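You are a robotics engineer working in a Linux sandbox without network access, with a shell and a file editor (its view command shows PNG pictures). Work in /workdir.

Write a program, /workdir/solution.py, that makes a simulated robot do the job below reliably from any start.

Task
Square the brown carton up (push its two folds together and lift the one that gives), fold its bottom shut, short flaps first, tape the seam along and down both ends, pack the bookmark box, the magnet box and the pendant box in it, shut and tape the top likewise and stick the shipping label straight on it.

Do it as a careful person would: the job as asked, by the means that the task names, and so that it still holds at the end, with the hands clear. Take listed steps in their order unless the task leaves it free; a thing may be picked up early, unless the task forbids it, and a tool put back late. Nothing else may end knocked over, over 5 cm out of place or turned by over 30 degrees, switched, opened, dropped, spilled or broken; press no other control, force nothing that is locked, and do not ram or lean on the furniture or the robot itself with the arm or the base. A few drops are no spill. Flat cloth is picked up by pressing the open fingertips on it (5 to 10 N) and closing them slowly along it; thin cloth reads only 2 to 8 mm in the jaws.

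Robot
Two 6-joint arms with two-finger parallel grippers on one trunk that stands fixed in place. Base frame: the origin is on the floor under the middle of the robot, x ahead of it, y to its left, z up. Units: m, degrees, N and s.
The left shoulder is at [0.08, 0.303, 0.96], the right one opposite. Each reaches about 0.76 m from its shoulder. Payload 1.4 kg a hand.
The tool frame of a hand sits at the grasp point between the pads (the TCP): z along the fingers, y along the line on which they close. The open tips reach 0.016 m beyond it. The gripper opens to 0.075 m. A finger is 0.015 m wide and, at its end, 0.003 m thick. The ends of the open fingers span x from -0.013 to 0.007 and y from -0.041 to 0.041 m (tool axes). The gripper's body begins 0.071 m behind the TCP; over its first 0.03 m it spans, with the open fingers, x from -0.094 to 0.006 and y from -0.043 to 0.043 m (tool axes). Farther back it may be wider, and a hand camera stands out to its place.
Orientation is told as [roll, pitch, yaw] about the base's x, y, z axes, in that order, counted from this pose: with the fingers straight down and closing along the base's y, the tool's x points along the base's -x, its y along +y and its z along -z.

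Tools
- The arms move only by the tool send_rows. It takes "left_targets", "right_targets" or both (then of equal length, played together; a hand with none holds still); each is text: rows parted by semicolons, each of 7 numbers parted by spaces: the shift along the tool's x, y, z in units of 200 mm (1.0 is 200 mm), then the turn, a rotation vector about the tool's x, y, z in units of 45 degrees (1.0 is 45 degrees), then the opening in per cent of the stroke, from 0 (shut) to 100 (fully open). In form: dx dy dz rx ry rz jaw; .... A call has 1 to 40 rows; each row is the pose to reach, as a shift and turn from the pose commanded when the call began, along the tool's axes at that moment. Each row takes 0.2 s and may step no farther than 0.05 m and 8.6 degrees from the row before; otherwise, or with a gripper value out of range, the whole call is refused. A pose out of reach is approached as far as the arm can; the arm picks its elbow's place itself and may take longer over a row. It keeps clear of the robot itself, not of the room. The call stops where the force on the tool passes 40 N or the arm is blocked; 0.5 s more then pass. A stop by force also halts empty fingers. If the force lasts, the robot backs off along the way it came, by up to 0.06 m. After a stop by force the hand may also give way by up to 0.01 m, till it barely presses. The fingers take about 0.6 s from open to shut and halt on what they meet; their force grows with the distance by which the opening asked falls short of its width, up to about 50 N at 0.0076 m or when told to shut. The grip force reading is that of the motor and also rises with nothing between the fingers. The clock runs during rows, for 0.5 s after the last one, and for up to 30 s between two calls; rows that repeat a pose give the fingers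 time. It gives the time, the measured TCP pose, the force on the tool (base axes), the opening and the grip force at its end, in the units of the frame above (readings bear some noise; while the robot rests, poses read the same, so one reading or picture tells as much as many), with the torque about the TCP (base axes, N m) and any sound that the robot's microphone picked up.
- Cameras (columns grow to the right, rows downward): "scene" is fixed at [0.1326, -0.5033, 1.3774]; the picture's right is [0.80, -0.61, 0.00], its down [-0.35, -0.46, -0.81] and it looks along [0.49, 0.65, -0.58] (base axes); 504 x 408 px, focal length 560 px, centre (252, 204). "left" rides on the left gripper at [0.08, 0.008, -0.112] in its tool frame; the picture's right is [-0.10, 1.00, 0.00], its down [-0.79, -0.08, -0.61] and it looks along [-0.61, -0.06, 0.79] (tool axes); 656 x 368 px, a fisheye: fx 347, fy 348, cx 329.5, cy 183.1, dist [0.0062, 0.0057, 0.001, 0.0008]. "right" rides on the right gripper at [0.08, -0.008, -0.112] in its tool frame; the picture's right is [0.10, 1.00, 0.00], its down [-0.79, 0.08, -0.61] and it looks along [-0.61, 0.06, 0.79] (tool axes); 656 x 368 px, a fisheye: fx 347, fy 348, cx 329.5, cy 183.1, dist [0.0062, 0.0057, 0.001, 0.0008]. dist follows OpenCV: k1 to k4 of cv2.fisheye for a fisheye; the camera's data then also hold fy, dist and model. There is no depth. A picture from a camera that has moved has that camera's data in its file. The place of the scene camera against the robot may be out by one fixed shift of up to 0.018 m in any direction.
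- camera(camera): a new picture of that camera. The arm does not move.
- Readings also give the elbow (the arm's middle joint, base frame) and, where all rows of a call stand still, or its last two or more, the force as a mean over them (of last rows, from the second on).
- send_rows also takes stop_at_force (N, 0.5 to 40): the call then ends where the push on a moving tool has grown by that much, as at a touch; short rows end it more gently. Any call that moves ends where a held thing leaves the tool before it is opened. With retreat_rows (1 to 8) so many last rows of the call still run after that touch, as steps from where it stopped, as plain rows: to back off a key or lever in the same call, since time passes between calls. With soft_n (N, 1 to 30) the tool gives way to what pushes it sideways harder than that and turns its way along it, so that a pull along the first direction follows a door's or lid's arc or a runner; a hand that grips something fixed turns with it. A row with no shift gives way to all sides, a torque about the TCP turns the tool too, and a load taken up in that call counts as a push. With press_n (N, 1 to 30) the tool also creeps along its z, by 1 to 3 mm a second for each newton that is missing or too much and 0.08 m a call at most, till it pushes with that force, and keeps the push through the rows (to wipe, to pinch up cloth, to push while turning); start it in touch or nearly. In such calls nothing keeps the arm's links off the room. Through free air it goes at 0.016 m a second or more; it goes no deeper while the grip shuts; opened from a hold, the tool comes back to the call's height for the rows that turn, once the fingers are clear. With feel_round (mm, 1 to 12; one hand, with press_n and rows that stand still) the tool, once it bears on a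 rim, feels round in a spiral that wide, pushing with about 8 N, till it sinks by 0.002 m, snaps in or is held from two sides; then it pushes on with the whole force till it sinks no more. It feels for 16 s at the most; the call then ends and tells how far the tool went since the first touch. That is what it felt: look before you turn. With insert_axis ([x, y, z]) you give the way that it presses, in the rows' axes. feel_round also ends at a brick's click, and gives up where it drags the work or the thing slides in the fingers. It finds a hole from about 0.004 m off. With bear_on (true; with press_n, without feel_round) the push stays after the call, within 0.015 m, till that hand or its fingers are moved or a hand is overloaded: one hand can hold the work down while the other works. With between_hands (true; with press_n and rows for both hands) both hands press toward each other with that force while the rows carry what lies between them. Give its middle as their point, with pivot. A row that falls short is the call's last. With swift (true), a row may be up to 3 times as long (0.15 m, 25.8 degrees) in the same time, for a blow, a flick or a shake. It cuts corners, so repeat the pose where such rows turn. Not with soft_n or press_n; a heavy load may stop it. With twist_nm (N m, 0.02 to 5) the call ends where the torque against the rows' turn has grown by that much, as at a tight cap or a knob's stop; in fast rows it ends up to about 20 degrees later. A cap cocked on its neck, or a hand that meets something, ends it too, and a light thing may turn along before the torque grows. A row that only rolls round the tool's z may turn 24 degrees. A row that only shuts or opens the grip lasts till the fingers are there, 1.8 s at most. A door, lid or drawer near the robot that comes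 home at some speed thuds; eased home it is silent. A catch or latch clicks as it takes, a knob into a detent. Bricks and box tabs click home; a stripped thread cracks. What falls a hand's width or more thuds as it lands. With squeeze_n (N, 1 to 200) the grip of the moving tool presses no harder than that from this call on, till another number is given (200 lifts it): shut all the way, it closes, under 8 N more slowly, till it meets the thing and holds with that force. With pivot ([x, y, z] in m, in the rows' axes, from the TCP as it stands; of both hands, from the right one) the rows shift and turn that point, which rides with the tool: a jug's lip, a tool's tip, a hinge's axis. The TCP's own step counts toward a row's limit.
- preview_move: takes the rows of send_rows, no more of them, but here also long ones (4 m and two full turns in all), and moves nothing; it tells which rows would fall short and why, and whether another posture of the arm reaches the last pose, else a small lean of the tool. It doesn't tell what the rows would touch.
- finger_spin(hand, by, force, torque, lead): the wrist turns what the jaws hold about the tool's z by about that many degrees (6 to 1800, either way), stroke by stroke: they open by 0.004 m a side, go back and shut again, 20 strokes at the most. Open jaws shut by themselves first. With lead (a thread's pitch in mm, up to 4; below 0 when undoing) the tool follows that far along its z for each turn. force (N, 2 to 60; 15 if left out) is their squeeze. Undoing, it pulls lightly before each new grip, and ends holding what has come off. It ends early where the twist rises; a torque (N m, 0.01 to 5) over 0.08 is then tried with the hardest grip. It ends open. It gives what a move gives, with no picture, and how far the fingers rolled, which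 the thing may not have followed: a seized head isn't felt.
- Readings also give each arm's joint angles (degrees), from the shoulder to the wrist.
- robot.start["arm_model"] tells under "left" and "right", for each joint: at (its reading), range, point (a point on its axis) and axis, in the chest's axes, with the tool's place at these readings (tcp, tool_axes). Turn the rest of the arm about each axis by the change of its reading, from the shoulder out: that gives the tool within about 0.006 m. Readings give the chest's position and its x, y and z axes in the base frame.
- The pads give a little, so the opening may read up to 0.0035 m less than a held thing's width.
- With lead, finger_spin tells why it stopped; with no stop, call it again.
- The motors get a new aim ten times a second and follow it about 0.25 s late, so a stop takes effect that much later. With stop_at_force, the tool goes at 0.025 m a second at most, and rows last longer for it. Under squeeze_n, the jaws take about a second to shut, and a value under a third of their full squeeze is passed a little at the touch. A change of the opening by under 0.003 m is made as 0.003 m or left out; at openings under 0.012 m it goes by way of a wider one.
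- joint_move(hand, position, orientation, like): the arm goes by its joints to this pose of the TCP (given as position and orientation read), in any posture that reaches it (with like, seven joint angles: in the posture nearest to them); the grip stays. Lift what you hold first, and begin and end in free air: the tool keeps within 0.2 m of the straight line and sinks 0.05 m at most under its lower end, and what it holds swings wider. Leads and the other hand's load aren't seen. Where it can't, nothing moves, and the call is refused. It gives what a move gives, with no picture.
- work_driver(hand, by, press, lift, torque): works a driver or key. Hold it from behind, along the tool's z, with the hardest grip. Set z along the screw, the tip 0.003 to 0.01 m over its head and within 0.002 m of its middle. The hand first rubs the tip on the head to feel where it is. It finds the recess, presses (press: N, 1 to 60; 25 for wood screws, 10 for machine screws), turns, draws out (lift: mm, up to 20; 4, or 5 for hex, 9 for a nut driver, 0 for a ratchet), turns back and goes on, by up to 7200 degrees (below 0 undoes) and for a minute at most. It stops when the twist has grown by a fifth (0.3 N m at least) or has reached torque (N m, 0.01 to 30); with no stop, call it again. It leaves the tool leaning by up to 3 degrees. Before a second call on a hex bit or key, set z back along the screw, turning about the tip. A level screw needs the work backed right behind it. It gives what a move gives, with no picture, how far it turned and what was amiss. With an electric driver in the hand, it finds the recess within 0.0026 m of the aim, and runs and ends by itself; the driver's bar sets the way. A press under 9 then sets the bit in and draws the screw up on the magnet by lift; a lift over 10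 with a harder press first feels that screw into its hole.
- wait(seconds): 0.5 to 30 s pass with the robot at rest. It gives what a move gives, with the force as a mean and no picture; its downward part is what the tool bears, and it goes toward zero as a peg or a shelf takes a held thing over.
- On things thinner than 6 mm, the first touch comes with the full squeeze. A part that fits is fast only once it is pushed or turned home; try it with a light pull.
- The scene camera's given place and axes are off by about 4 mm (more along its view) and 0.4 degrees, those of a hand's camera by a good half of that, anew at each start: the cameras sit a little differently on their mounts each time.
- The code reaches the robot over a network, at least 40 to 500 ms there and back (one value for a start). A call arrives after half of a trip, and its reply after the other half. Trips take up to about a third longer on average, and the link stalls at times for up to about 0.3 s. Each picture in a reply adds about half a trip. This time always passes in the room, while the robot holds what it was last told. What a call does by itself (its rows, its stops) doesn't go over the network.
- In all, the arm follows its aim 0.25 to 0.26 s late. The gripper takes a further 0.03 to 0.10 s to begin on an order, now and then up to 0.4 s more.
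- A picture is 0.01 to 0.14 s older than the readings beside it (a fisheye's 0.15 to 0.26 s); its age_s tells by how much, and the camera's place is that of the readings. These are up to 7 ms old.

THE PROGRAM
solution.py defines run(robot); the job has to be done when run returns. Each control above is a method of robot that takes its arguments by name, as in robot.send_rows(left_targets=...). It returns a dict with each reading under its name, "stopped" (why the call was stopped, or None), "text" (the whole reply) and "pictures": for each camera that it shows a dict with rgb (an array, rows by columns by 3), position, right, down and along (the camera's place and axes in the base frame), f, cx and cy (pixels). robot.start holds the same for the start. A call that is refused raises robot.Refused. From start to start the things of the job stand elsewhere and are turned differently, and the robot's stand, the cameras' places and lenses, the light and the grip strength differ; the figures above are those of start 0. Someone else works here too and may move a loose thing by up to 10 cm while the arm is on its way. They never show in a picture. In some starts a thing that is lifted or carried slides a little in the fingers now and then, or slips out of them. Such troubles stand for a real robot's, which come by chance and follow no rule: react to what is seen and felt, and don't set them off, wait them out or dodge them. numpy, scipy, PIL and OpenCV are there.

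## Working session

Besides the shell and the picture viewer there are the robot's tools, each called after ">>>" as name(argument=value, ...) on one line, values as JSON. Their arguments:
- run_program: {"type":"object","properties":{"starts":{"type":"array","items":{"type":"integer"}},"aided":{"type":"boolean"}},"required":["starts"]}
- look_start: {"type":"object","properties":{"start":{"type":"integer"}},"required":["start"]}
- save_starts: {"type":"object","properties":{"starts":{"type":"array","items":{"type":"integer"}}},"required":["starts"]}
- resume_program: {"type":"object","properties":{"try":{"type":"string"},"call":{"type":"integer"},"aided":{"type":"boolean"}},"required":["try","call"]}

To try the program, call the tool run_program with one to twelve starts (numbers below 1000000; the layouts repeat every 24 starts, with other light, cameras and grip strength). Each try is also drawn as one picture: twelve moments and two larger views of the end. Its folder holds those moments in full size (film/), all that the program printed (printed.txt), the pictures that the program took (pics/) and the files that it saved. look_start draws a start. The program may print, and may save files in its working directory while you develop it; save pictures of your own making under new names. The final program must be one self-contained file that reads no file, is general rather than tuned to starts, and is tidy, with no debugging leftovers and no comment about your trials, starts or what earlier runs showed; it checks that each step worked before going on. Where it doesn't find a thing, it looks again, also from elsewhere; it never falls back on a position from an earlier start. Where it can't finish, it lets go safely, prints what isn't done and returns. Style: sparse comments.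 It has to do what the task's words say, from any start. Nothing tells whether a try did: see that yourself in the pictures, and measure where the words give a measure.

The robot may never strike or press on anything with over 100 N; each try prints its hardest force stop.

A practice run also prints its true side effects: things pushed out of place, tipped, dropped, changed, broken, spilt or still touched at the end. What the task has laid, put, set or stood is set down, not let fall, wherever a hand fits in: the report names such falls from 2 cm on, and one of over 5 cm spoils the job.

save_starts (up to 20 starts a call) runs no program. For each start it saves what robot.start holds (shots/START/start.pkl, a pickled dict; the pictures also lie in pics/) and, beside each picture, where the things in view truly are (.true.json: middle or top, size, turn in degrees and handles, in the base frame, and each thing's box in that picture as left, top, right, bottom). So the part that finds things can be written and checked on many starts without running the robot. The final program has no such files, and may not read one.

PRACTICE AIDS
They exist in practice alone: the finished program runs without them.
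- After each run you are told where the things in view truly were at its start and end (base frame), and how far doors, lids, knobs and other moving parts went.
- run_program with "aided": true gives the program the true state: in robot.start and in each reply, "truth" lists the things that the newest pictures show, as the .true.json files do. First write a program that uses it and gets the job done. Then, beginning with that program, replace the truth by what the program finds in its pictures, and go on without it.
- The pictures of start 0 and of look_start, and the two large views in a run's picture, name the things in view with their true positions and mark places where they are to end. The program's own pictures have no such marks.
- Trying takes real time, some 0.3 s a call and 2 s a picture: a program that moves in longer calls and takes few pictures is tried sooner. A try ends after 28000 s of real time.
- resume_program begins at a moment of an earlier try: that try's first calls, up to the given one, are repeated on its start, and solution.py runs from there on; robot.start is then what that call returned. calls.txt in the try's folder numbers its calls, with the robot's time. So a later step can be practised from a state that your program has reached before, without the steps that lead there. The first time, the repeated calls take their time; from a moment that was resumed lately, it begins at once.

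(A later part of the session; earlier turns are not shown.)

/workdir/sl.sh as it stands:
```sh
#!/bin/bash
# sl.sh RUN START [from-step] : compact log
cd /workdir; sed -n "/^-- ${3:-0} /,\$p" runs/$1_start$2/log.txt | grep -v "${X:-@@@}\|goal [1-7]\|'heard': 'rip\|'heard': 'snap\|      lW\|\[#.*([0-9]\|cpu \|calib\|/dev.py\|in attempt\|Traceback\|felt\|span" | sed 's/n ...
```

View /workdir/runs/064_start36/film.png

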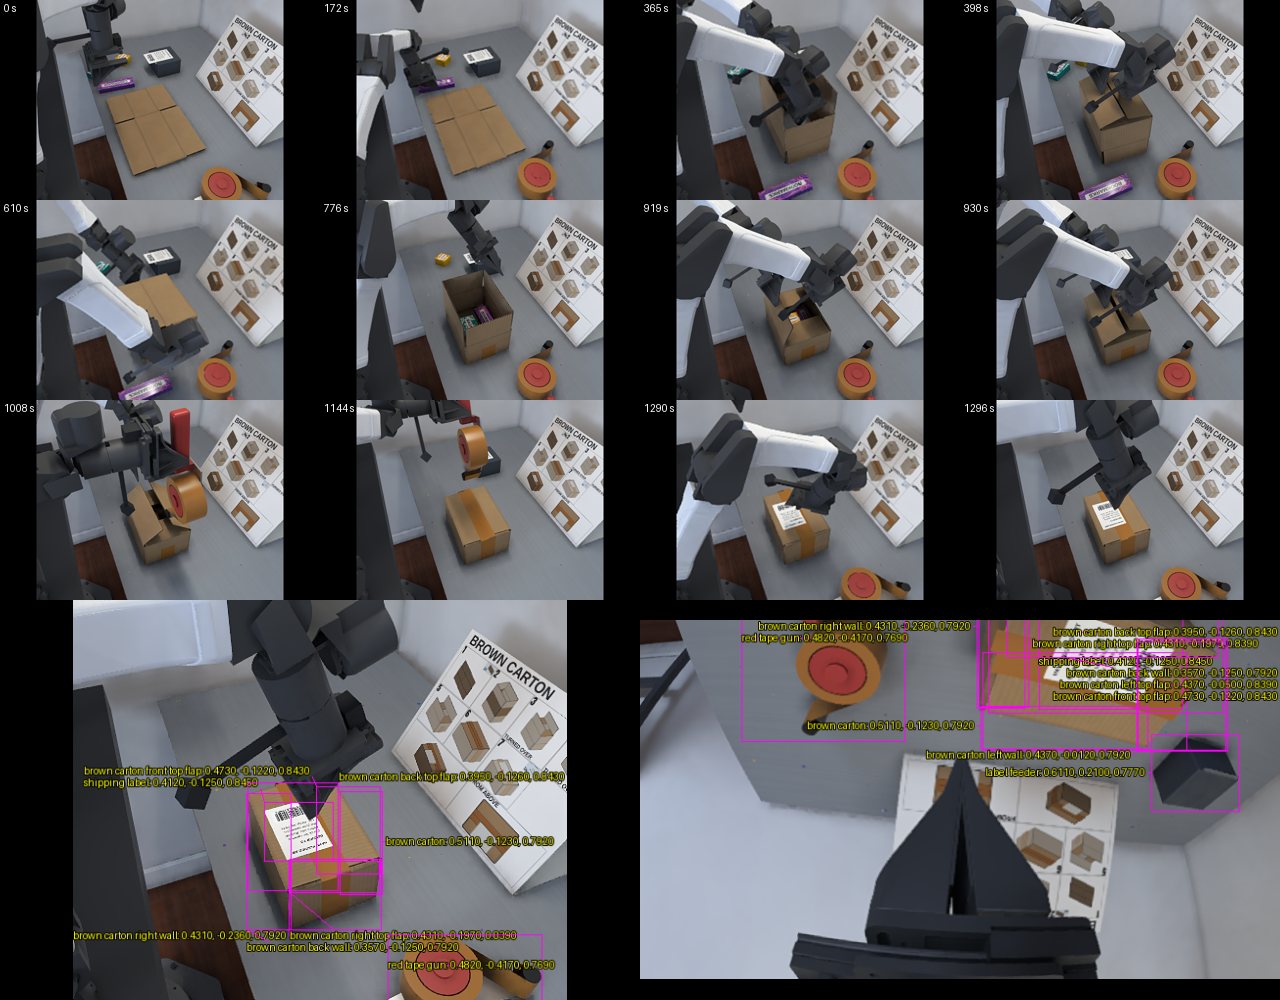

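```bash
cd /workdir; cat dry.out; T=120 ./sl.sh 064 36 0
```

```text
15 cpu 72 sim 792 calls 304 ok pitch [20, 20] D (394 -163 -69)
     4 odd: sticking :OUT OF REACH left [  31.   23.  135.  -34.   37. -118.] .. sticking :OUT OF REACH left [  29.   18.  136.  -28.   35. -121.]
18 cpu 62 sim 797 calls 316 ok pitch [20, 20] D (460 -147 -74)
19 cpu 87 sim 817 calls 325 ok pitch [20, 20] D (435 -115 -90)
20 cpu 75 sim 797 calls 318 ok pitch [20, 20] D (482 -113 -90)
23 cpu 83 sim 823 calls 326 ok pitch [20, 20] D (475 -189 -85)
== 5 done at call 261, 560 s
-- 6 turning it over 11:29:57
 carton true-in-frame [-15. 53. 126.] yaw 3.1 z-axis [ 0.03 0.03 -1. ] kb=90 fb=90 lb=90 lW=87 rb=90 gun -18 -7 -1.0
 fit right [ 4.9 -14.3 -0.8 0. -0.2] 0.59
 fit left [ -4.6 -13.9 0.9 0. -5.9] 0.68
 tape right 0/15 [0.338 0.35 0.356 0.36 ]
 tape left 0/15 [0.374 0.366 0.381 0.376]
 fit right [ 4. -2.1 -0.5 0. -3.5] 0.86
 fit left [ 8.7 -1.9 1.5 0. -2.3] 0.80
 tape right 15/15 [0.331 0.612 0.612 0.263]
 tape left 4/15 [0.368 0.449 0.435 0.367]
 fit right [ 4.9 -14.4 -0.7 0. -0.1] 0.47
 fit left [ 7.9 -15.3 -0.5 0. 0.1] 0.49
 tape right 0/15 [0.361 0.357 0.35 0.355]
 tape left 0/15 [0.362 0.352 0.351 0.355]
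 merits [(1.27), (2.93), (0.97)]
 carton true-in-frame [-4. 46. 78.] yaw 0.3 z-axis [ 0. -0. -1.] kb=90 fb=90 lb=90 lW=87 rb=90 gun -18 -7 -1.0
 fit left [ 2.2 -2.2 -1. 0. -2.2] 0.60
 fit right [-7.7 3.3 -2.1 0. -1.1] 0.83
 carton true-in-frame [-10. 5. 86.] yaw 1.1 z-axis [-1. -0.01 -0. ] kb=90 fb=90 lb=90 lW=87 rb=90 gun -18 -7 -1.0
 fit right [ 1.1 -0.5 -1.8 0. -2.8] 0.65
 fit left [ 3. -2.9 -1.3 0. -3. ] 0.80
 tape right 0/15 [0.293 0.291 0.292 0.291]
 tape left 0/15 [0.376 0.375 0.38 0.38 ]
 fit right [-14.6 12.8 -4.9 0. -0.9] 0.61
 fit left [11.2 7.1 -1.3 0. -0.9] 0.58
 tape right 0/15 [0.298 0.282 0.289 0.29 ]
 tape left 0/15 [0.37 0.368 0.378 0.377]
 fit right [-4.2 -0.3 -2. -0. -2.8] 0.81
 fit left [ 2.3 -3.4 -1.5 0. -2.5] 0.79
 tape right 12/15 [0.303 0.4 0.417 0.325]
 tape left 5/15 [0.313 0.467 0.459 0.369]
 merits [(1.45), (1.19), (2.73)]
 carton true-in-frame [-5. 8. 52.] yaw -0.5 z-axis [-1. -0.01 0. ] kb=90 fb=90 lb=90 lW=87 rb=90 gun -18 -7 -1.0
 fit left [ 3. -1.8 0.2 0. -2.1] 0.80
 fit right [-0.8 4.5 -0.4 0. -3.7] 0.64
 carton true-in-frame [-7. 9. 52.] yaw 1.3 z-axis [-1. -0.01 0. ] kb=90 fb=90 lb=90 lW=87 rb=90 gun -18 -7 -1.0
== 6 done at call 302, 646 s
-- 7 packing the bookmark box 11:32:08
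 fit right [-6.2 3.6 0.3 0. -9.6] 0.88
 box bookmark 1 0.60 [-4.5 1.5 1. ] 0.96
[#315 682s] seat | r p=[ 0.471 -0.143 0.783] e=[-2. -1. 1.] F=[-0.9 0.1 0.8] o=44.0
 inside bookmark 0.50
 carton true-in-frame [-2. 8. 52.] yaw -0.1 z-axis [-1. 0.01 0. ] kb=90 fb=90 lb=90 lW=87 rb=90 gun -18 -7 -1.0
== 7 done at call 322, 692 s
-- 8 packing the magnet box 11:33:16
 fit right [ 4. -0. -1.3 0. -3.2] 0.63
 box magnet 1 0.52 [ 1.5 0. -4. ] 0.89
 box magnet 1 0.48 [6. 0. 1.] 0.93
[#347 765s] seat | r p=[ 0.408 -0.147 0.797] e=[-1. -2. 0.] F=[-0.3 -0.8 0.1] o=51.2
 inside magnet 0.29
 carton true-in-frame [-5. 3. 52.] yaw 1.0 z-axis [-1. 0.01 0. ] kb=90 fb=90 lb=90 lW=87 rb=90 gun -18 -7 -1.0
== 8 done at call 354, 775 s
-- 9 packing the pendant box 11:35:24
 fit right [-5. -2.9 -0.6 0. -9.2] 0.84
 box pendant 1 0.36 [ -3. -10.5 -3. ] 1.00
 box pendant 1 0.33 [ 0. -4.5 0. ] 1.00
[#379 842s] seat | r p=[ 0.413 -0.14 0.814] e=[0. 0. 1.] F=[0.1 0.3 0.7] o=53.0
 inside pendant 0.63
 carton true-in-frame [ 0. 6. 52.] yaw 1.5 z-axis [-1. 0.01 0. ] kb=90 fb=90 lb=90 lW=87 rb=90 | gun -18 -7 -1.0
== 9 done at call 386, 852 s
-- 10 shutting its top 11:37:18
 fit left [ 9.1 -0.5 0. 0. -3.9] 0.84
 fit right [-4.3 -0. 0.4 -0. -6.9] 0.73
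[#397 898s] short | l p=[ 0.413 -0.053 0.811] e=[ 6. -24. 13.] F=[-1. -6. 12.] o=0.0 | r p=[ 0.404 -0.21 0.807] e=[ 3. 16. 7.] F=[-1.2 9.3 17.5] o=0.0
 kb=90 fb=90 lb=90 lt=140 lW=87 rb=90 rt=143
 goal 83 F 6.0 [(77.0), (84.0)] kb=90 kt=72 fb=90 ft=78 lb=90 lt=89 lW=87 rb=90 rt=89
 goal 90 F 6.2 [(87.0), (92.0)] kb=90 kt=80 fb=90 ft=85 lb=90 lt=90 lW=87 rb=90 rt=89
 fit left [ 3.3 -4.1 -0.4 0. 0.4] 0.91
 fit right [-6.1 1.7 -0.6 0. -1.4] 0.79
 carton true-in-frame [-4. 9. 52.] yaw 1.0 z-axis [-1. 0.03 0. ] kb=90 kt=46 fb=90 ft=50 lb=90 lt=89 lW=87 rb=90 rt=89 | gun -18 -7 -1.0
== 10 done at call 435, 955 s
-- 11 taping its top 11:40:26
 fit left [ 3.9 -1.8 0.1 0. 0.7] 0.91
 steadying (0.0364, 80) [ -0.022 -0.03 -30.713 70.427 -54.348]
 roll [132. 0. 51.] [ 0.538 -0.775 1.7 ] 
 roll [122. 2. 52.] [ 4.86 0.938 -2. ] 
 roll [ 91. -9. 114.] [ 0.787 -1.764 4. ] 
 roll [111. 2. 209.] [-0.49 -0.224 -0.3 ] 
 taped False kb=90 kt=53 fb=90 ft=53 lb=90 lt=89 lW=87 rb=90 rt=89
 fit left [ 1.3 -1.5 0.3 0. 0.3] 0.89
 fit right [-9.2 1.2 -0.1 0. -1.3] 0.73
 tape left 0/7 [0.376 0.392 0.39 0.38 ]
 tape right 0/6 [0.35 0.352 0.353 0.309]
 tape right 0/7 [0.333 0.355 0.346 0.396]
 tape right 1/15 [0.324 0.35 0.462 0.404]
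 fit left [2.5 1.5 0.2 0. 0.4] 0.89
 steadying (0.0364, 80) [ -0.032 -0.037 -37.918 67.505 -32.428]
 roll [133. -1. 52.] [1.35 1.161 1.4 ] 
 roll [125. 2. 52.] [ 6.134 -0.631 0.8 ] rip
 roll [ 91. -11. 113.] [ 1.396 -2.141 3.2 ] rip
 roll [ 22. -6. 111.] [ 2.428 -0.594 8.9 ] rip, rip, rip
 roll [-91. -0. 114.] [ 2.046 -1.011 7.2 ] rip, rip, riprip, rip
 roll [-123. -3. 100.] [-1.816 0.32 2. ] rip
 roll [-121. -0. 95.] [-7.302 -0.121 0. ] rip
 roll [-121. 1. 51.] [-2.236 -1.5 3.2 ] rip, snap, rip
 roll [-137. -1. 53.] [ 5.509 -2.36 3. ] 
 roll [-49. 1. 213.] [-1.76 1.324 1.1 ] snap
 taped False kb=90 kt=90 fb=90 ft=90 lb=90 lt=90 lW=87 rb=90 rt=90
 fit left [ 0.5 -0.1 0.1 0. -0. ] 0.91
 fit right [-8.2 1.2 -0.3 0. -1.6] 0.83
 tape left 7/7 [0.412 0.633 0.614 0.402]
 fit left [ 4.6 4.5 0.2 0. -4.4] 0.88
 fit right [-8.8 -0.1 -0.5 0. -5.2] 0.84
 tape left 15/15 [0.397 0.62 0.613 0.38 ]
 tape left 15/15 [0.37 0.628 0.601 0.37 ]
 tape right 15/15 [0.334 0.609 0.54 0.33 ]
 carton true-in-frame [-3. 5. 52.] yaw 0.8 z-axis [-1. 0.03 0. ] kb=90 kt=90 fb=90 ft=90 lb=90 lt=90 lW=87 rb=90 rt=90 | gun -17 -4 -1.0
== 11 done at call 521, 1182 s
-- 12 putting the tape gun back 11:48:37
 carton true-in-frame [-3. 5. 52.] yaw 0.8 z-axis [-1. 0.03 0. ] kb=90 kt=90 fb=90 ft=90 lb=90 lt=90 lW=87 rb=90 rt=90 | gun -14 -4 -0.2
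== 12 done at call 539, 1223 s
-- 13 sticking the label on 11:49:49
 fit left [ 4.1 -0.6 -0.3 0. -4.6] 0.82
[#550 1249s] label | l p=[0.461 0.201 0.948] e=[ 0. -0. 1.] F=[-0.2 0.9 -1.2] o=0.3
 carton true-in-frame [-9. 5. 52.] yaw 1.4 z-axis [-1. 0.03 0. ] kb=90 kt=90 fb=90 ft=90 lb=90 lt=90 lW=87 rb=90 rt=90 | gun -14 -4 -0.2
== 13 done at call 565, 1292 s
-- 14 clearing the hands 11:52:51
 carton true-in-frame [-9. 5. 52.] yaw 1.4 z-axis [-1. 0.03 0. ] kb=90 kt=90 fb=90 ft=90 lb=90 lt=90 lW=87 rb=90 rt=90 | gun -14 -4 -0.2
== 14 done at call 567, 1295 s
```

```bash
cd /workdir && echo 37; X="fit \|tape l\|tape r" T=75 ./sl.sh 064 37 0; echo; echo 19;  X="fit \|tape l\|tape r" T=32 ./sl.sh 064 19 4
```

```text
37
-- 0 finding the things 11:12:43
 box bookmark 3 0.54 [0. 1.5 2. ] 0.99
 box magnet 3 0.40 [16.5 34.5 20. ] 0.99
 box pendant 3 0.53 [36. -1.5 58. ] 0.93
 flat -15 0 0.7 lW=2 gun (513 -490 6)
== 0 done at call 64, 92 s
-- 1 making room 11:16:24
 box bookmark 1 0.53 [10.5 3. 2. ] 1.00
 flat -15 -0 0.7 lW=2 gun -6 5 -0.1
== 1 done at call 101, 188 s
-- 2 squaring the carton up 11:18:25
 carton true-in-frame [-7. 12. 79.] yaw -0.4 z-axis [0. 0. 1.] lW=93 gun -6 5 -0.1
== 2 done at call 154, 286 s
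-- 3 standing it bottom up 11:21:23
 carton true-in-frame [-32. -4. 155.] yaw 3.5 z-axis [ 0.99 -0.08 -0.1 ] lW=88 gun -6 5 -0.1
 carton true-in-frame [ -2. 16. 126.] yaw -1.1 z-axis [1. 0. 0.] lW=88 gun -6 5 -0.1
== 3 done at call 169, 315 s
-- 4 shutting its bottom 11:22:13
[#174 350s] short | l p=[ 0.398 -0.077 0.884] e=[ 5. -24. 13.] F=[-0.3 -5.6 13.1] o=0.0 | r p=[ 0.401 -0.235 0.88 ] e=[ 2. 15. 6.] F=[ 0.3 6.7 11.8] o=0.0
 lb=142 lW=88 rb=144
 goal 86 F 2.0 [(80.0), (83.0)] kb=29 fb=24 lb=86 lW=89 rb=88
 goal 92 F 2.9 [(83.0), (86.0)] kb=29 fb=26 lb=86 lW=89 rb=88
 goal 93 F 4.6 [(85.0), (89.0)] kb=29 fb=27 lb=86 lW=89 rb=88
 carton true-in-frame [ -1. 15. 126.] yaw -0.1 z-axis [1. 0. 0.] kb=29 fb=17 lb=86 lW=89 rb=88 gun -6 5 -0.1
== 4 done at call 230, 439 s
-- 5 taping its bottom 11:26:09
 steadying (0.0346, 86) [ -0.016 -0.054 -23.797 57.738 -40.187]
 roll [133. 2. 124.] [ 0.5 -0.301 2.5 ] 
 roll [ 90. -2. 128.] [ 0.399 -0.6 -0.6 ] 
 roll [ 58. 0. 130.] [ 0.298 -2.2 1.4 ] 
 roll [ 25. -0. 133.] [ 1.199 -0.601 0. ] 
 roll [ 96. -11. 181.] [ 0.599 -0.801 1.1 ] 
 roll [113. 3. 285.] [ 0.599 -1.101 -1.3 ] 
 taped False kb=26 fb=12 lb=86 lW=88 rb=88
 steadying (0.0346, 86) [ -0.016 -0.054 -23.797 57.738 -40.187]
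 roll [133. 2. 125.] [-0.605 -0.392 1.7 ] 
 roll [ 91. -1. 128.] [1.119 1.385 0.1 ] 
 roll [ 59. -1. 130.] [-0.323 -1.696 0.4 ] 
 roll [ 25. 0. 132.] [ 1.396 -0.319 1.2 ] 
 !#305 {'heard': 'thud', 'stopped in row 10 (right hand)': 'the held thing left the tool; the commanded pose is now the measured one', 'stopped': 'stopped in row 10 (righ
 SLIPPED gun [ 0.438 -0.194 1.144]
 steadying (0.0346, 86) [ -0.019 -0.052 -23.61 55.767 -35.821]
 roll [132. 1. 125.] [ 0.498 -0.206 2. ] 
 roll [ 90. -3. 127.] [0.626 2.193 1.8 ] 
 roll [ 58. -2. 129.] [-0.295 0.403 1.7 ] 
 roll [ 25. -1. 131.] [ 0.386 -1.205 1.4 ] 
 roll [ 96. -12. 181.] [ 1.281 -1.615 0.5 ] 
 roll [114. 2. 284.] [-0.006 -0.5 -1.5 ] 
 taped False kb=22 fb=12 lb=86 lW=88 rb=87
 steadying (0.0346, 86) [ -0.016 -0.054 -23.797 57.738 -40.187]
 roll [132. -0. 124.] [0.136 2.098 1.1 ] 
 roll [ 90. -3. 127.] [1.517 0.974 0.7 ] 
 roll [ 58. -3. 129.] [ 0.671 -1.712 -0.1 ] 
 roll [ 27. -2. 130.] [ 0.862 -2.215 0.6 ] 
 roll [100. -13. 180.] [ 0.993 -0.417 0.7 ] 
 roll [117. 3. 285.] [ 0.074 -1.502 -0.9 ] 
 taped False kb=22 fb=12 lb=86 lW=88 rb=87
 File "/workdir/src/m_job.py", line 419, in <lambda>
 File "/workdir/src/m_job.py", line 292, in seal
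dev.Failed: the tape does not stay on the seam
[#492 1008s] END | l p=[ 0.306 -0.034 1.058] e=[-1. -1. 1.] F=[1.1 0.1 0.8] o=0.0 | r p=[ 0.496 -0.206 1.087] e=[ 1. -1. 0.] F=[-3.1 1.3 -0.4] o=0.0
 carton true-in-frame [ -2. 15. 126.] yaw 0.0 z-axis [1. 0.02 0. ] kb=22 fb=12 lb=86 lW=88 rb=87 gun -14 1 1.0

19
 goal 82 F 6.2 [(77.0), (84.0)] kb=78 fb=70 lb=89 lW=87 rb=89
 goal 90 F 6.0 [(86.0), (91.0)] kb=85 fb=78 lb=89 lW=87 rb=90
 carton true-in-frame [ 9. -11. 126.] yaw 0.5 z-axis [ 1. -0.07 0. ] kb=50 kt=2 fb=45 lb=88 lW=88 rb=89 gun 18 12 1.4
== 4 done at call 201, 364 s
-- 5 taping its bottom 11:23:45
 steadying (0.0364, 80) [ -0.028 -0.04 -34.325 64.888 -32.59 ]
 roll [132. 1. 124.] [ 0.153 -0.69 0.9 ] 
 roll [121. 1. 125.] [ 7.016 -1.275 0.8 ] rip
 roll [ 91. -7. 185.] [ 1.195 -1.213 2.1 ] rip
 roll [ 20. -3. 184.] [ 2.431 -0.318 8.7 ] rip, rip, rip
 roll [-91. 1. 186.] [ 4.064 -0.696 7.2 ] rip, rip, riprip, rip
 roll [-123. -2. 174.] [-3.511 1.339 2.2 ] rip
 roll [-121. 0. 167.] [-5.208 -0.093 0.7 ] rip
 roll [-121. -0. 122.] [-2.549 -2.098 2.4 ] rip
 roll [-135. -1. 124.] [ 3.357 -1.952 0.2 ] 
 !#230 {'left hand out of reach, approached as far as the arm can': 'row 5 (row 5: the arm would meet the other arm; short by 0.005 m and 0.0 degrees)'}
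 !#231 {'left hand out of reach, approached as far as the arm can': 'row 1 (row 1: the arm would meet the other arm; short by 0.037 m and 3.0 degrees)'}
 travel trouble left out of reach (0.3889156116322263, 38.626637268466)
 !#232 {'left hand out of reach, approached as far as the arm can': 'row 1 (row 1: the arm would meet the other arm; short by 0.039 m and 4.0 degrees)'}
 travel trouble left out of reach (0.3889156116322263, 38.626637268466)
 !#233 {'left hand out of reach, approached as far as the arm can': 'row 1 (row 1: the arm would meet the other arm; short by 0.04 m and 3.0 degrees)'}
 travel trouble left out of reach (0.3889156116322263, 38.626637268466)
 !#234 {'left hand out of reach, approached as far as the arm can': 'row 1 (row 1: the arm would meet the other arm; short by 0.038 m and 3.0 degrees)'}
 travel trouble left out of reach (0.3889156116322263, 38.626637268466)
 File "/workdir/src/m_job.py", line 419, in <lambda>
 File "/workdir/src/m_job.py", line 284, in seal
 File "/workdir/src/l_gun.py", line 198, in tape
 File "/workdir/src/l_gun.py", line 183, in second_half
 File "/workdir/src/j_place.py", line 89, in travel
dev.Failed: the left arm does not get through
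[#234 451s] END | l p=[ 0.375 -0.092 0.952] e=[0. 0. 0.] F=[-0.2 -0.3 -0.7] o=0.0 | r p=[0.448 0.181 0.93 ] e=[-0. -3. -6.] F=[-2.5 -4.1 -3.5] o=21.7
 carton true-in-frame [ 11. -11. 126.] yaw 0.2 z-axis [ 1. -0.07 0. ] kb=90 fb=90 lb=90 lW=88 rb=90 gun NONE
```

```bash
cd /workdir && echo 32; grep -v "fit \|cpu \|calib" runs/064_start32/log.txt | sed 's/np.float64//g; s/  */ /g' | cut -c1-210 | head -90
```

```text
32
-- 0 finding the things 11:12:24
 box bookmark 3 0.56 [ 1.5 -1.5 0. ] 1.00
 box magnet 3 0.54 [ 3. 28.5 3. ] 1.01
 box pendant 3 0.45 [27. 0. -6.] 0.88
 flat -3 16 2.9 lW=2 | b -15 22 3.1 | m -13 14 2.4 | p -3 26 2.7 | gun 15 25 2.9
== 0 done at call 64, 96 s
-- 1 making room 11:16:22
 box pendant 1 0.51 [18. 0. -4.] 1.02
 flat -1 18 2.3 lW=2 | b -15 22 3.1 | m -13 14 2.4 | p 12 20 2.0 | gun 17 23 2.3
== 1 done at call 100, 196 s
-- 2 squaring the carton up 11:18:33
 felt {'left': ((-0.003002114653084753), (-0.004999999999999997)), 'right': ((-0.005771855918452307), (-0.008599999999999997))} {'left': 20, 'right': 20} None
[#122 225s] (2, 0) | l p=[0.326 0.032 0.754] e=[-1. 0. 1.] F=[-2.7 2.4 5.9] o=0.0 | r p=[ 0.468 -0.333 0.757] e=[ 0. -1. -2.] F=[ 1.2 -1.3 -0.4] o=0.0
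 lW=2
[#124 227s] (2, 7) | l p=[0.331 0.028 0.758] e=[-10. 21. -15.] F=[-2.1 4.5 0.5] o=0.0 | r p=[ 0.463 -0.327 0.758] e=[ 12. -16. -6.] F=[ 3.4 -5.8 -0.8] o=0.0
 lW=2
[#126 229s] (8, (8.0)) | l p=[0.331 0.027 0.758] e=[-11. 23. -17.] F=[-2.1 4.7 0.3] o=0.0 | r p=[ 0.465 -0.326 0.773] e=[ 16. -19. -8.] F=[ 1.8 -7. -1. ] o=0.0
 lW=2
[#128 232s] (8, (12.5)) | l p=[0.333 0.026 0.759] e=[-17. 37. -31.] F=[-2.5 9.5 0.1] o=0.0 | r p=[ 0.463 -0.325 0.775] e=[ 25. -30. -11.] F=[ 2.5 -9.8 1.2] o=0.0
 lW=2
[#130 234s] (8, (17.0)) | l p=[0.334 0.026 0.76 ] e=[-23. 50. -46.] F=[-5.8 15.1 1. ] o=0.0 | r p=[ 0.462 -0.324 0.773] e=[ 33. -40. -18.] F=[ 5.4 -15.1 -0.2] o=0.0
 lW=2
[#132 236s] (8, (21.5)) | l p=[0.335 0.025 0.761] e=[-28. 62. -62.] F=[-6.7 18. -1. ] o=0.0 | r p=[ 0.462 -0.323 0.773] e=[ 42. -50. -24.] F=[ 5.2 -17.5 2. ] o=0.0
 lW=2
[#134 239s] (8, (26.0)) | l p=[0.337 0.024 0.762] e=[-31. 73. -78.] F=[-6.6 22.3 -3.1] o=0.0 | r p=[ 0.459 -0.321 0.773] e=[ 49. -58. -32.] F=[ 5.8 -21.2 0.9] o=0.0
 lW=2
[#136 242s] (35, 7) | l p=[0.332 0.03 0.757] e=[ -9. 21. -15.] F=[-2.7 7.1 2.6] o=0.0 | r p=[ 0.465 -0.313 0.836] e=[ 23. -24. -7.] F=[ 2.8 -9.8 0.9] o=0.0
 lW=2
[#138 246s] (2, 3) | l p=[0.331 0.028 0.757] e=[-2. 7. -4.] F=[-2.8 2.1 0.2] o=0.0 | r p=[ 0.464 -0.33 0.759] e=[ 3. -7. -2.] F=[ 1.5 -1.7 -0.6] o=0.0
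 lW=2
 felt {'left': ((-0.0029139426876177987), (-0.004999999999999997)), 'right': ((-0.005303629015302125), (-0.007399999999999996))} {'left': 20, 'right': 20} None
[#167 283s] (2, 0) | l p=[0.325 0.042 0.754] e=[-1. 0. 1.] F=[-2.2 3.1 6.5] o=0.0 | r p=[ 0.46 -0.326 0.758] e=[-0. -1. -3.] F=[ 2.2 -1.2 -0.2] o=0.0
 lW=2
[#169 286s] (2, 7) | l p=[0.329 0.037 0.758] e=[-10. 19. -14.] F=[-2.5 6.1 -0.2] o=0.0 | r p=[ 0.456 -0.32 0.761] e=[ 12. -16. -5.] F=[ 0.4 -3.8 0.2] o=0.0
 lW=2
[#171 288s] (8, (8.0)) | l p=[0.33 0.037 0.758] e=[-12. 22. -17.] F=[-2.2 7.5 0.9] o=0.0 | r p=[ 0.457 -0.319 0.774] e=[ 15. -18. -9.] F=[ 3.1 -6.8 -1. ] o=0.0
 lW=2
[#173 290s] (8, (13.5)) | l p=[0.332 0.037 0.759] e=[-18. 39. -33.] F=[-3.7 11.7 0.3] o=0.0 | r p=[ 0.454 -0.317 0.776] e=[ 24. -31. -13.] F=[ 3.1 -11.6 1.4] o=0.0
 lW=8
[#175 293s] (8, (19.0)) | l p=[0.335 0.035 0.761] e=[-23. 55. -50.] F=[-5.4 16.3 -0.3] o=0.0 | r p=[ 0.453 -0.316 0.775] e=[ 35. -44. -20.] F=[ 6.1 -16.8 1. ] o=0.0
 lW=8
[#177 295s] (8, (24.5)) | l p=[0.336 0.034 0.763] e=[-28. 68. -69.] F=[-6.6 23.2 -2.5] o=0.0 | r p=[ 0.451 -0.314 0.775] e=[ 44. -55. -29.] F=[ 5.9 -20.4 1.2] o=0.0
 lW=8
 !#179 {'stopped in row 7 (left hand)': 'the arm was blocked; the commanded pose is now the measured one', 'stopped': 'stopped in row 7 (left hand): the arm was blocked; the commanded pose is now the measure
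[#179 298s] (8, (30.0)) | l p=[0.332 0.043 0.758] e=[0. 0. 0.] F=[-0.4 1.2 0.8] o=0.0 | r p=[ 0.458 -0.322 0.772] e=[0. 0. 0.] F=[ 0.6 -0.5 0.9] o=0.0
 lW=2
[#181 300s] (2, 3) | l p=[0.338 0.021 0.769] e=[ 6. -10. 8.] F=[-1.2 1.3 2.4] o=0.0 | r p=[ 0.445 -0.305 0.768] e=[-8. 11. 5.] F=[0.1 0.1 0.2] o=0.0
 lW=2
 felt {'right': ((-0.0051493157926334465), (-0.009799999999999996)), 'left': ((-0.003987712413178857), (-0.010999999999999996))} {'left': 20, 'right': 20} None
[#213 342s] (2, 0) | l p=[0.332 0.041 0.753] e=[ 5. -10. 6.] F=[-1.4 2. 5.9] o=0.0 | r p=[ 0.455 -0.32 0.758] e=[-0. -3. -1.] F=[ 2.2 -6.3 0.1] o=0.0
 lW=2
[#215 344s] (2, 7) | l p=[0.335 0.041 0.755] e=[ -5. 13. -10.] F=[-4.4 9.2 2.5] o=0.0 | r p=[ 0.455 -0.317 0.759] e=[ 15. -19. -5.] F=[ 3.8 -10.1 0.3] o=0.0
 lW=2
[#217 346s] (8, (8.0)) | l p=[0.335 0.041 0.755] e=[ -7. 16. -13.] F=[-4.3 10.6 5.6] o=0.0 | r p=[ 0.455 -0.317 0.772] e=[ 18. -23. -7.] F=[ 4.2 -10.1 -1.1] o=0.0
 lW=2
[#219 349s] (8, (14.25)) | l p=[0.336 0.04 0.756] e=[-16. 34. -32.] F=[-7.4 18.2 4.5] o=0.0 | r p=[ 0.453 -0.315 0.774] e=[ 29. -37. -12.] F=[ 5.1 -16.8 0.4] o=0.0
 lW=2
[#221 351s] (8, (20.5)) | l p=[0.34 0.04 0.758] e=[-20. 53. -52.] F=[-4.6 19.5 0.9] o=0.0 | r p=[ 0.448 -0.312 0.774] e=[ 38. -50. -20.] F=[ 3.5 -20.5 1.7] o=0.0
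 lW=8
[#223 354s] (8, (26.75)) | l p=[0.344 0.042 0.759] e=[-23. 71. -73.] F=[-5.3 26.1 -0.7] o=0.0 | r p=[ 0.442 -0.309 0.774] e=[ 44. -61. -30.] F=[ 5.8 -25.4 2.5] o=0.0
 lW=8
 !#225 {'stopped in row 4 (left hand)': 'the arm was blocked; the commanded pose is now the measured one', 'stopped': 'stopped in row 4 (left hand): the arm was blocked; the commanded pose is now the measure
[#225 356s] (8, (33.0)) | l p=[0.34 0.049 0.755] e=[0. 0. 0.] F=[-0.9 1.8 0.4] o=0.0 | r p=[ 0.449 -0.316 0.771] e=[0. 0. 0.] F=[ 1. -2.4 1.3] o=0.0
 lW=5
[#227 358s] (2, 3) | l p=[0.338 0.047 0.754] e=[ 5. 6. -0.] F=[-1.9 6. 5.1] o=0.0 | r p=[ 0.451 -0.314 0.761] e=[ 2. -5. 1.] F=[ 0.7 -6. 0.6] o=0.0
 lW=3
 !#237 {'heard': 'thud'}
 box bookmark 1 0.58 [3. 0. 0.] 0.87
 box bookmark 1 0.55 [ 1.5 1.5 -1. ] 0.86
 box bookmark 1 0.58 [1.5 0. 0. ] 0.86
 box bookmark 1 0.56 [4.5 0. 1. ] 0.89
 box bookmark 1 0.57 [1.5 1.5 0. ] 0.87
 box bookmark 1 0.57 [3. 1.5 0. ] 0.88
 box bookmark 1 0.57 [3. 1.5 0. ] 0.86
 box bookmark 1 0.56 [1.5 3. 1. ] 0.88
 box bookmark 1 0.57 [3. 1.5 1. ] 0.88
 box bookmark 1 0.57 [1.5 1.5 1. ] 0.89
 box magnet 1 0.43 [ 9. -1.5 -3. ] 1.00
 box magnet 1 0.45 [13.5 -1.5 -3. ] 1.00
 box magnet 1 0.44 [10.5 -1.5 -3. ] 1.00
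 box magnet 1 0.45 [10.5 -1.5 -3. ] 1.00
 box magnet 1 0.43 [12. -1.5 -2. ] 1.01
 box magnet 1 0.44 [10.5 -3. -3. ] 1.00
 box magnet 1 0.44 [10.5 -1.5 -3. ] 1.01
 box magnet 1 0.44 [12. -3. -4.] 1.01
 box magnet 1 0.44 [10.5 -1.5 -3. ] 1.00
 box magnet 1 0.43 [10.5 -3. -3. ] 1.01
 box bookmark 1 0.56 [ 3. 0. -1.] 0.87
 box bookmark 1 0.55 [3. 3. 5.] 0.86
 box bookmark 1 0.56 [4.5 0. 0. ] 0.87
```

```bash
cd /workdir && sed -n '/^-- 3 /,/^-- 5 /p' runs/064_start37/log.txt | sed 's/np.float64//g; s/  */ /g' | cut -c1-170; grep -n calib runs/064_start37/log.txt | cut -c1-250; ls runs/064_start37/pics | sort -n | sed -n '45,100p' | tr '\n' ' '
```

```text
-- 3 standing it bottom up 11:21:23
 carton true-in-frame [-32. -4. 155.] yaw 3.5 z-axis [ 0.99 -0.08 -0.1 ] lW=88 | m -17 -1 0.8 | p -15 -1 0.4 | b -11 5 1.0 | gun -6 5 -0.1
 fit left [ 3.8 -12.1 0.6 3. 0.5] 1.03
 fit right [ 0. 4. -0.6 -1.7 -1.7] 0.95
 carton true-in-frame [ -2. 16. 126.] yaw -1.1 z-axis [1. 0. 0.] lW=88 | m -17 -1 0.8 | p -15 -1 0.4 | b -11 5 1.0 | gun -6 5 -0.1
 cpu 3
== 3 done at call 169, 315 s
-- 4 shutting its bottom 11:22:13
[#174 350s] short | l p=[ 0.398 -0.077 0.884] e=[ 5. -24. 13.] F=[-0.3 -5.6 13.1] o=0.0 | r p=[ 0.401 -0.235 0.88 ] e=[ 2. 15. 6.] F=[ 0.3 6.7 11.8] o=0.0
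 lb=142 lW=88 rb=144
 goal 10 F 3.0 [(12.0), (10.0)] kb=8 fb=7 lb=86 lW=91 rb=88
 goal 21 F 2.0 [(16.0), (17.0)] kb=12 fb=14 lb=86 lW=92 rb=88
 goal 26 F 2.9 [(21.0), (21.0)] kb=17 fb=18 lb=86 lW=92 rb=88
 goal 31 F 4.1 [(25.0), (28.0)] kb=24 fb=20 lb=86 lW=91 rb=88
 goal 36 F 5.0 [(28.0), (32.0)] kb=26 fb=24 lb=86 lW=90 rb=88
 goal 40 F 6.5 [(34.0), (36.0)] kb=29 fb=28 lb=86 lW=89 rb=88
 goal 45 F 7.6 [(40.0), (48.0)] kb=44 fb=34 lb=86 lW=89 rb=88
 goal 54 F 7.2 [(51.0), (65.0)] kb=60 kt=10 fb=37 lb=87 lW=88 rb=88
 goal 68 F 5.2 [(75.0), (77.0)] kb=29 fb=18 lb=86 lW=89 rb=88
 goal 86 F 2.0 [(80.0), (83.0)] kb=29 fb=24 lb=86 lW=89 rb=88
 goal 92 F 2.9 [(83.0), (86.0)] kb=29 fb=26 lb=86 lW=89 rb=88
 goal 93 F 4.6 [(85.0), (89.0)] kb=29 fb=27 lb=86 lW=89 rb=88
 fit left [ 22.3 56.6 -19.6 0. -1.3] 0.93
 fit right [-5.2 -4.9 -1.3 0. -2.3] 1.01
 fit left [ 5.4 -2.2 -0.1 0. -1.7] 0.92
 fit right [-6.4 1. -0.5 0. -2.6] 1.04
 fit left [ 6.5 -0.2 -0.8 0. -1.5] 0.87
 fit right [-6. 4.8 -0.2 0. -2. ] 0.99
 carton true-in-frame [ -1. 15. 126.] yaw -0.1 z-axis [1. 0. 0.] kb=29 fb=17 lb=86 lW=89 rb=88 | m -17 -1 0.8 | p -15 -1 0.4 | b -11 5 1.0 | gun -6 5 -0.1
 cpu 9
== 4 done at call 230, 439 s
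-- 5 taping its bottom 11:26:09
2:  calib [0.7, 0.5, 0.7, 5.3, 0.9, 2.2, 0.9, 0.9, 1.4, 1.1, 0.8, 0.7, 1.0, 1.0, 0.6, 0.6, 0.7, 0.9, 0.9, 1.5, 0.4]
3:  calib [0.7, 0.5, 0.7, 5.2, 0.9, 2.2, 0.9, 0.9, 1.4, 1.2, 0.8, 0.6, 1.0, 1.0, 0.6, 0.7, 0.7, 0.9, 0.9, 1.4, 0.4]
4:  calib [0.7, 0.5, 0.7, 5.2, 0.9, 2.2, 0.9, 0.9, 1.4, 1.1, 0.8, 0.7, 1.0, 1.0, 0.6, 0.7, 0.7, 0.9, 0.9, 1.4, 0.4]
075_right.json 075_right.png 078_scene.json 078_scene.png 079_scene.json 079_scene.png 084_right.json 084_right.png 087_right.json 087_right.png 100_right.json 100_right.png 104_right.json 104_right.png 119_left.json 119_left.png 122_right.json 122_right.png 123_scene.json 123_scene.png 126_scene.json 126_scene.png 146_scene.json 146_scene.png 148_scene.json 148_scene.png 150_scene.json 150_scene.png 152_scene.json 152_scene.png 154_scene.json 154_scene.png 156_scene.json 156_scene.png 158_scene.json 158_scene.png 160_scene.json 160_scene.png 162_scene.json 162_scene.png 164_scene.json 164_scene.png 166_scene.json 166_scene.png 175_right.json 175_right.png 178_left.json 178_left.png 179_scene.json 179_scene.png 184_scene.json 184_scene.png 190_left.json 190_left.png 194_right.json 194_right.png 
```

```bash
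cd /workdir && ls runs/064_start37/pics/*.png | xargs -n1 basename | sort -n | sed -n '50,75p' | tr '\n' ' '; cat mont.py
```

```text
194_right.png 195_scene.png 202_scene.png 208_scene.png 210_scene.png 212_scene.png 214_scene.png 216_scene.png 218_scene.png 220_scene.png 222_scene.png 224_scene.png 226_scene.png 228_scene.png 230_scene.png 235_left.png 238_right.png 242_left.png 245_right.png 255_left.png 258_right.png 259_scene.png 262_right.png 265_right.png 273_left.png 286_scene.png import sys,cv2,numpy as np
def mont(files,cols,scale=1.0,out='v/m.png',labels=None):
    ims=[cv2.imread(f) if isinstance(f,str) else f for f in files]
    ims=[cv2.resize(i,None,fx=scale,fy=scale,interpolation=cv2.INTER_AREA if scale<1 else cv2.INTER_CUBIC) for i in ims]
    h=max(i.shape[0] for i in ims);w=max(i.shape[1] for i in ims)
    rows=(len(ims)+cols-1)//cols
    M=np.zeros((rows*h,cols*w,3),np.uint8)
    for k,i in enumerate(ims):
        M[k//cols*h:k//cols*h+i.shape[0],k%cols*w:k%cols*w+i.shape[1]]=i
        t=labels[k] if labels else (files[k].split('/')[-1][:-4] if isinstance(files[k],str) else str(k))
        cv2.putText(M,t,(k%cols*w+3,k//cols*h+14),0,0.45,(0,255,255),1)
    cv2.imwrite(out,M)
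if __name__=='__main__':
    mont(sys.argv[3:],int(sys.argv[1]),float(sys.argv[2]))
```

```bash
cd /workdir && P=runs/064_start37/pics; python3 mont.py 3 0.85 $P/{208,214,218,220,222,224}_scene.png
```

```text
(no output)
```

View /workdir/v/m.png

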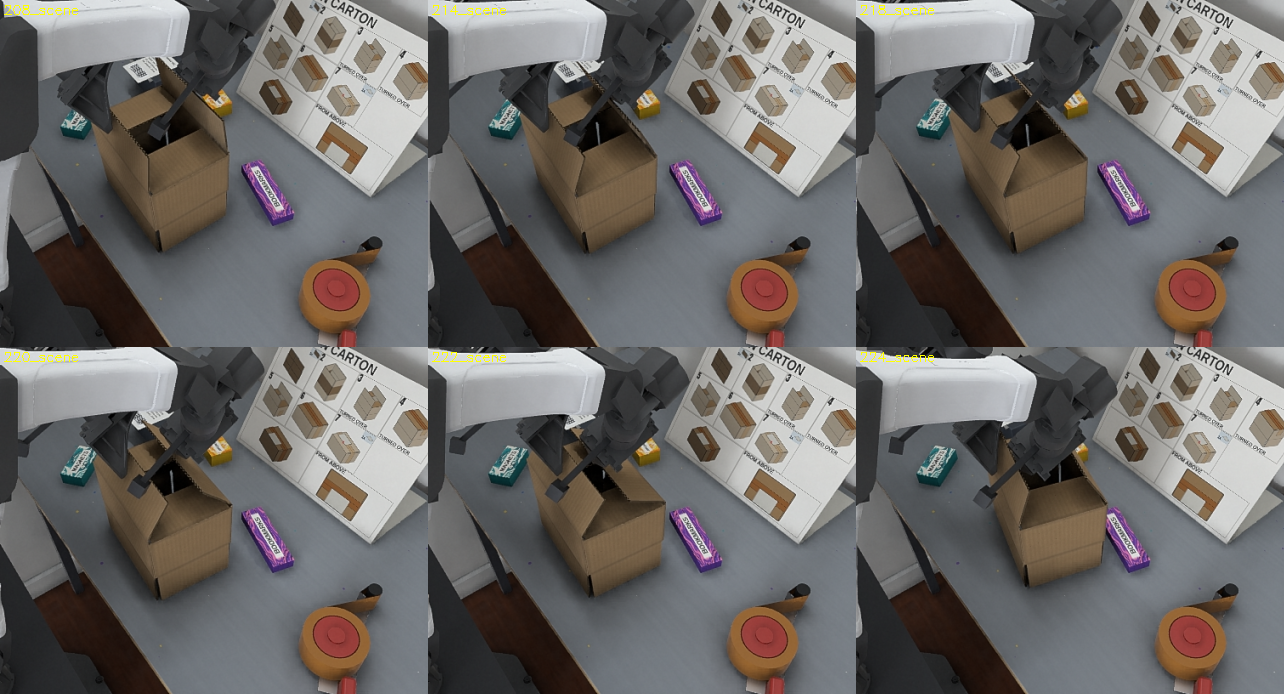

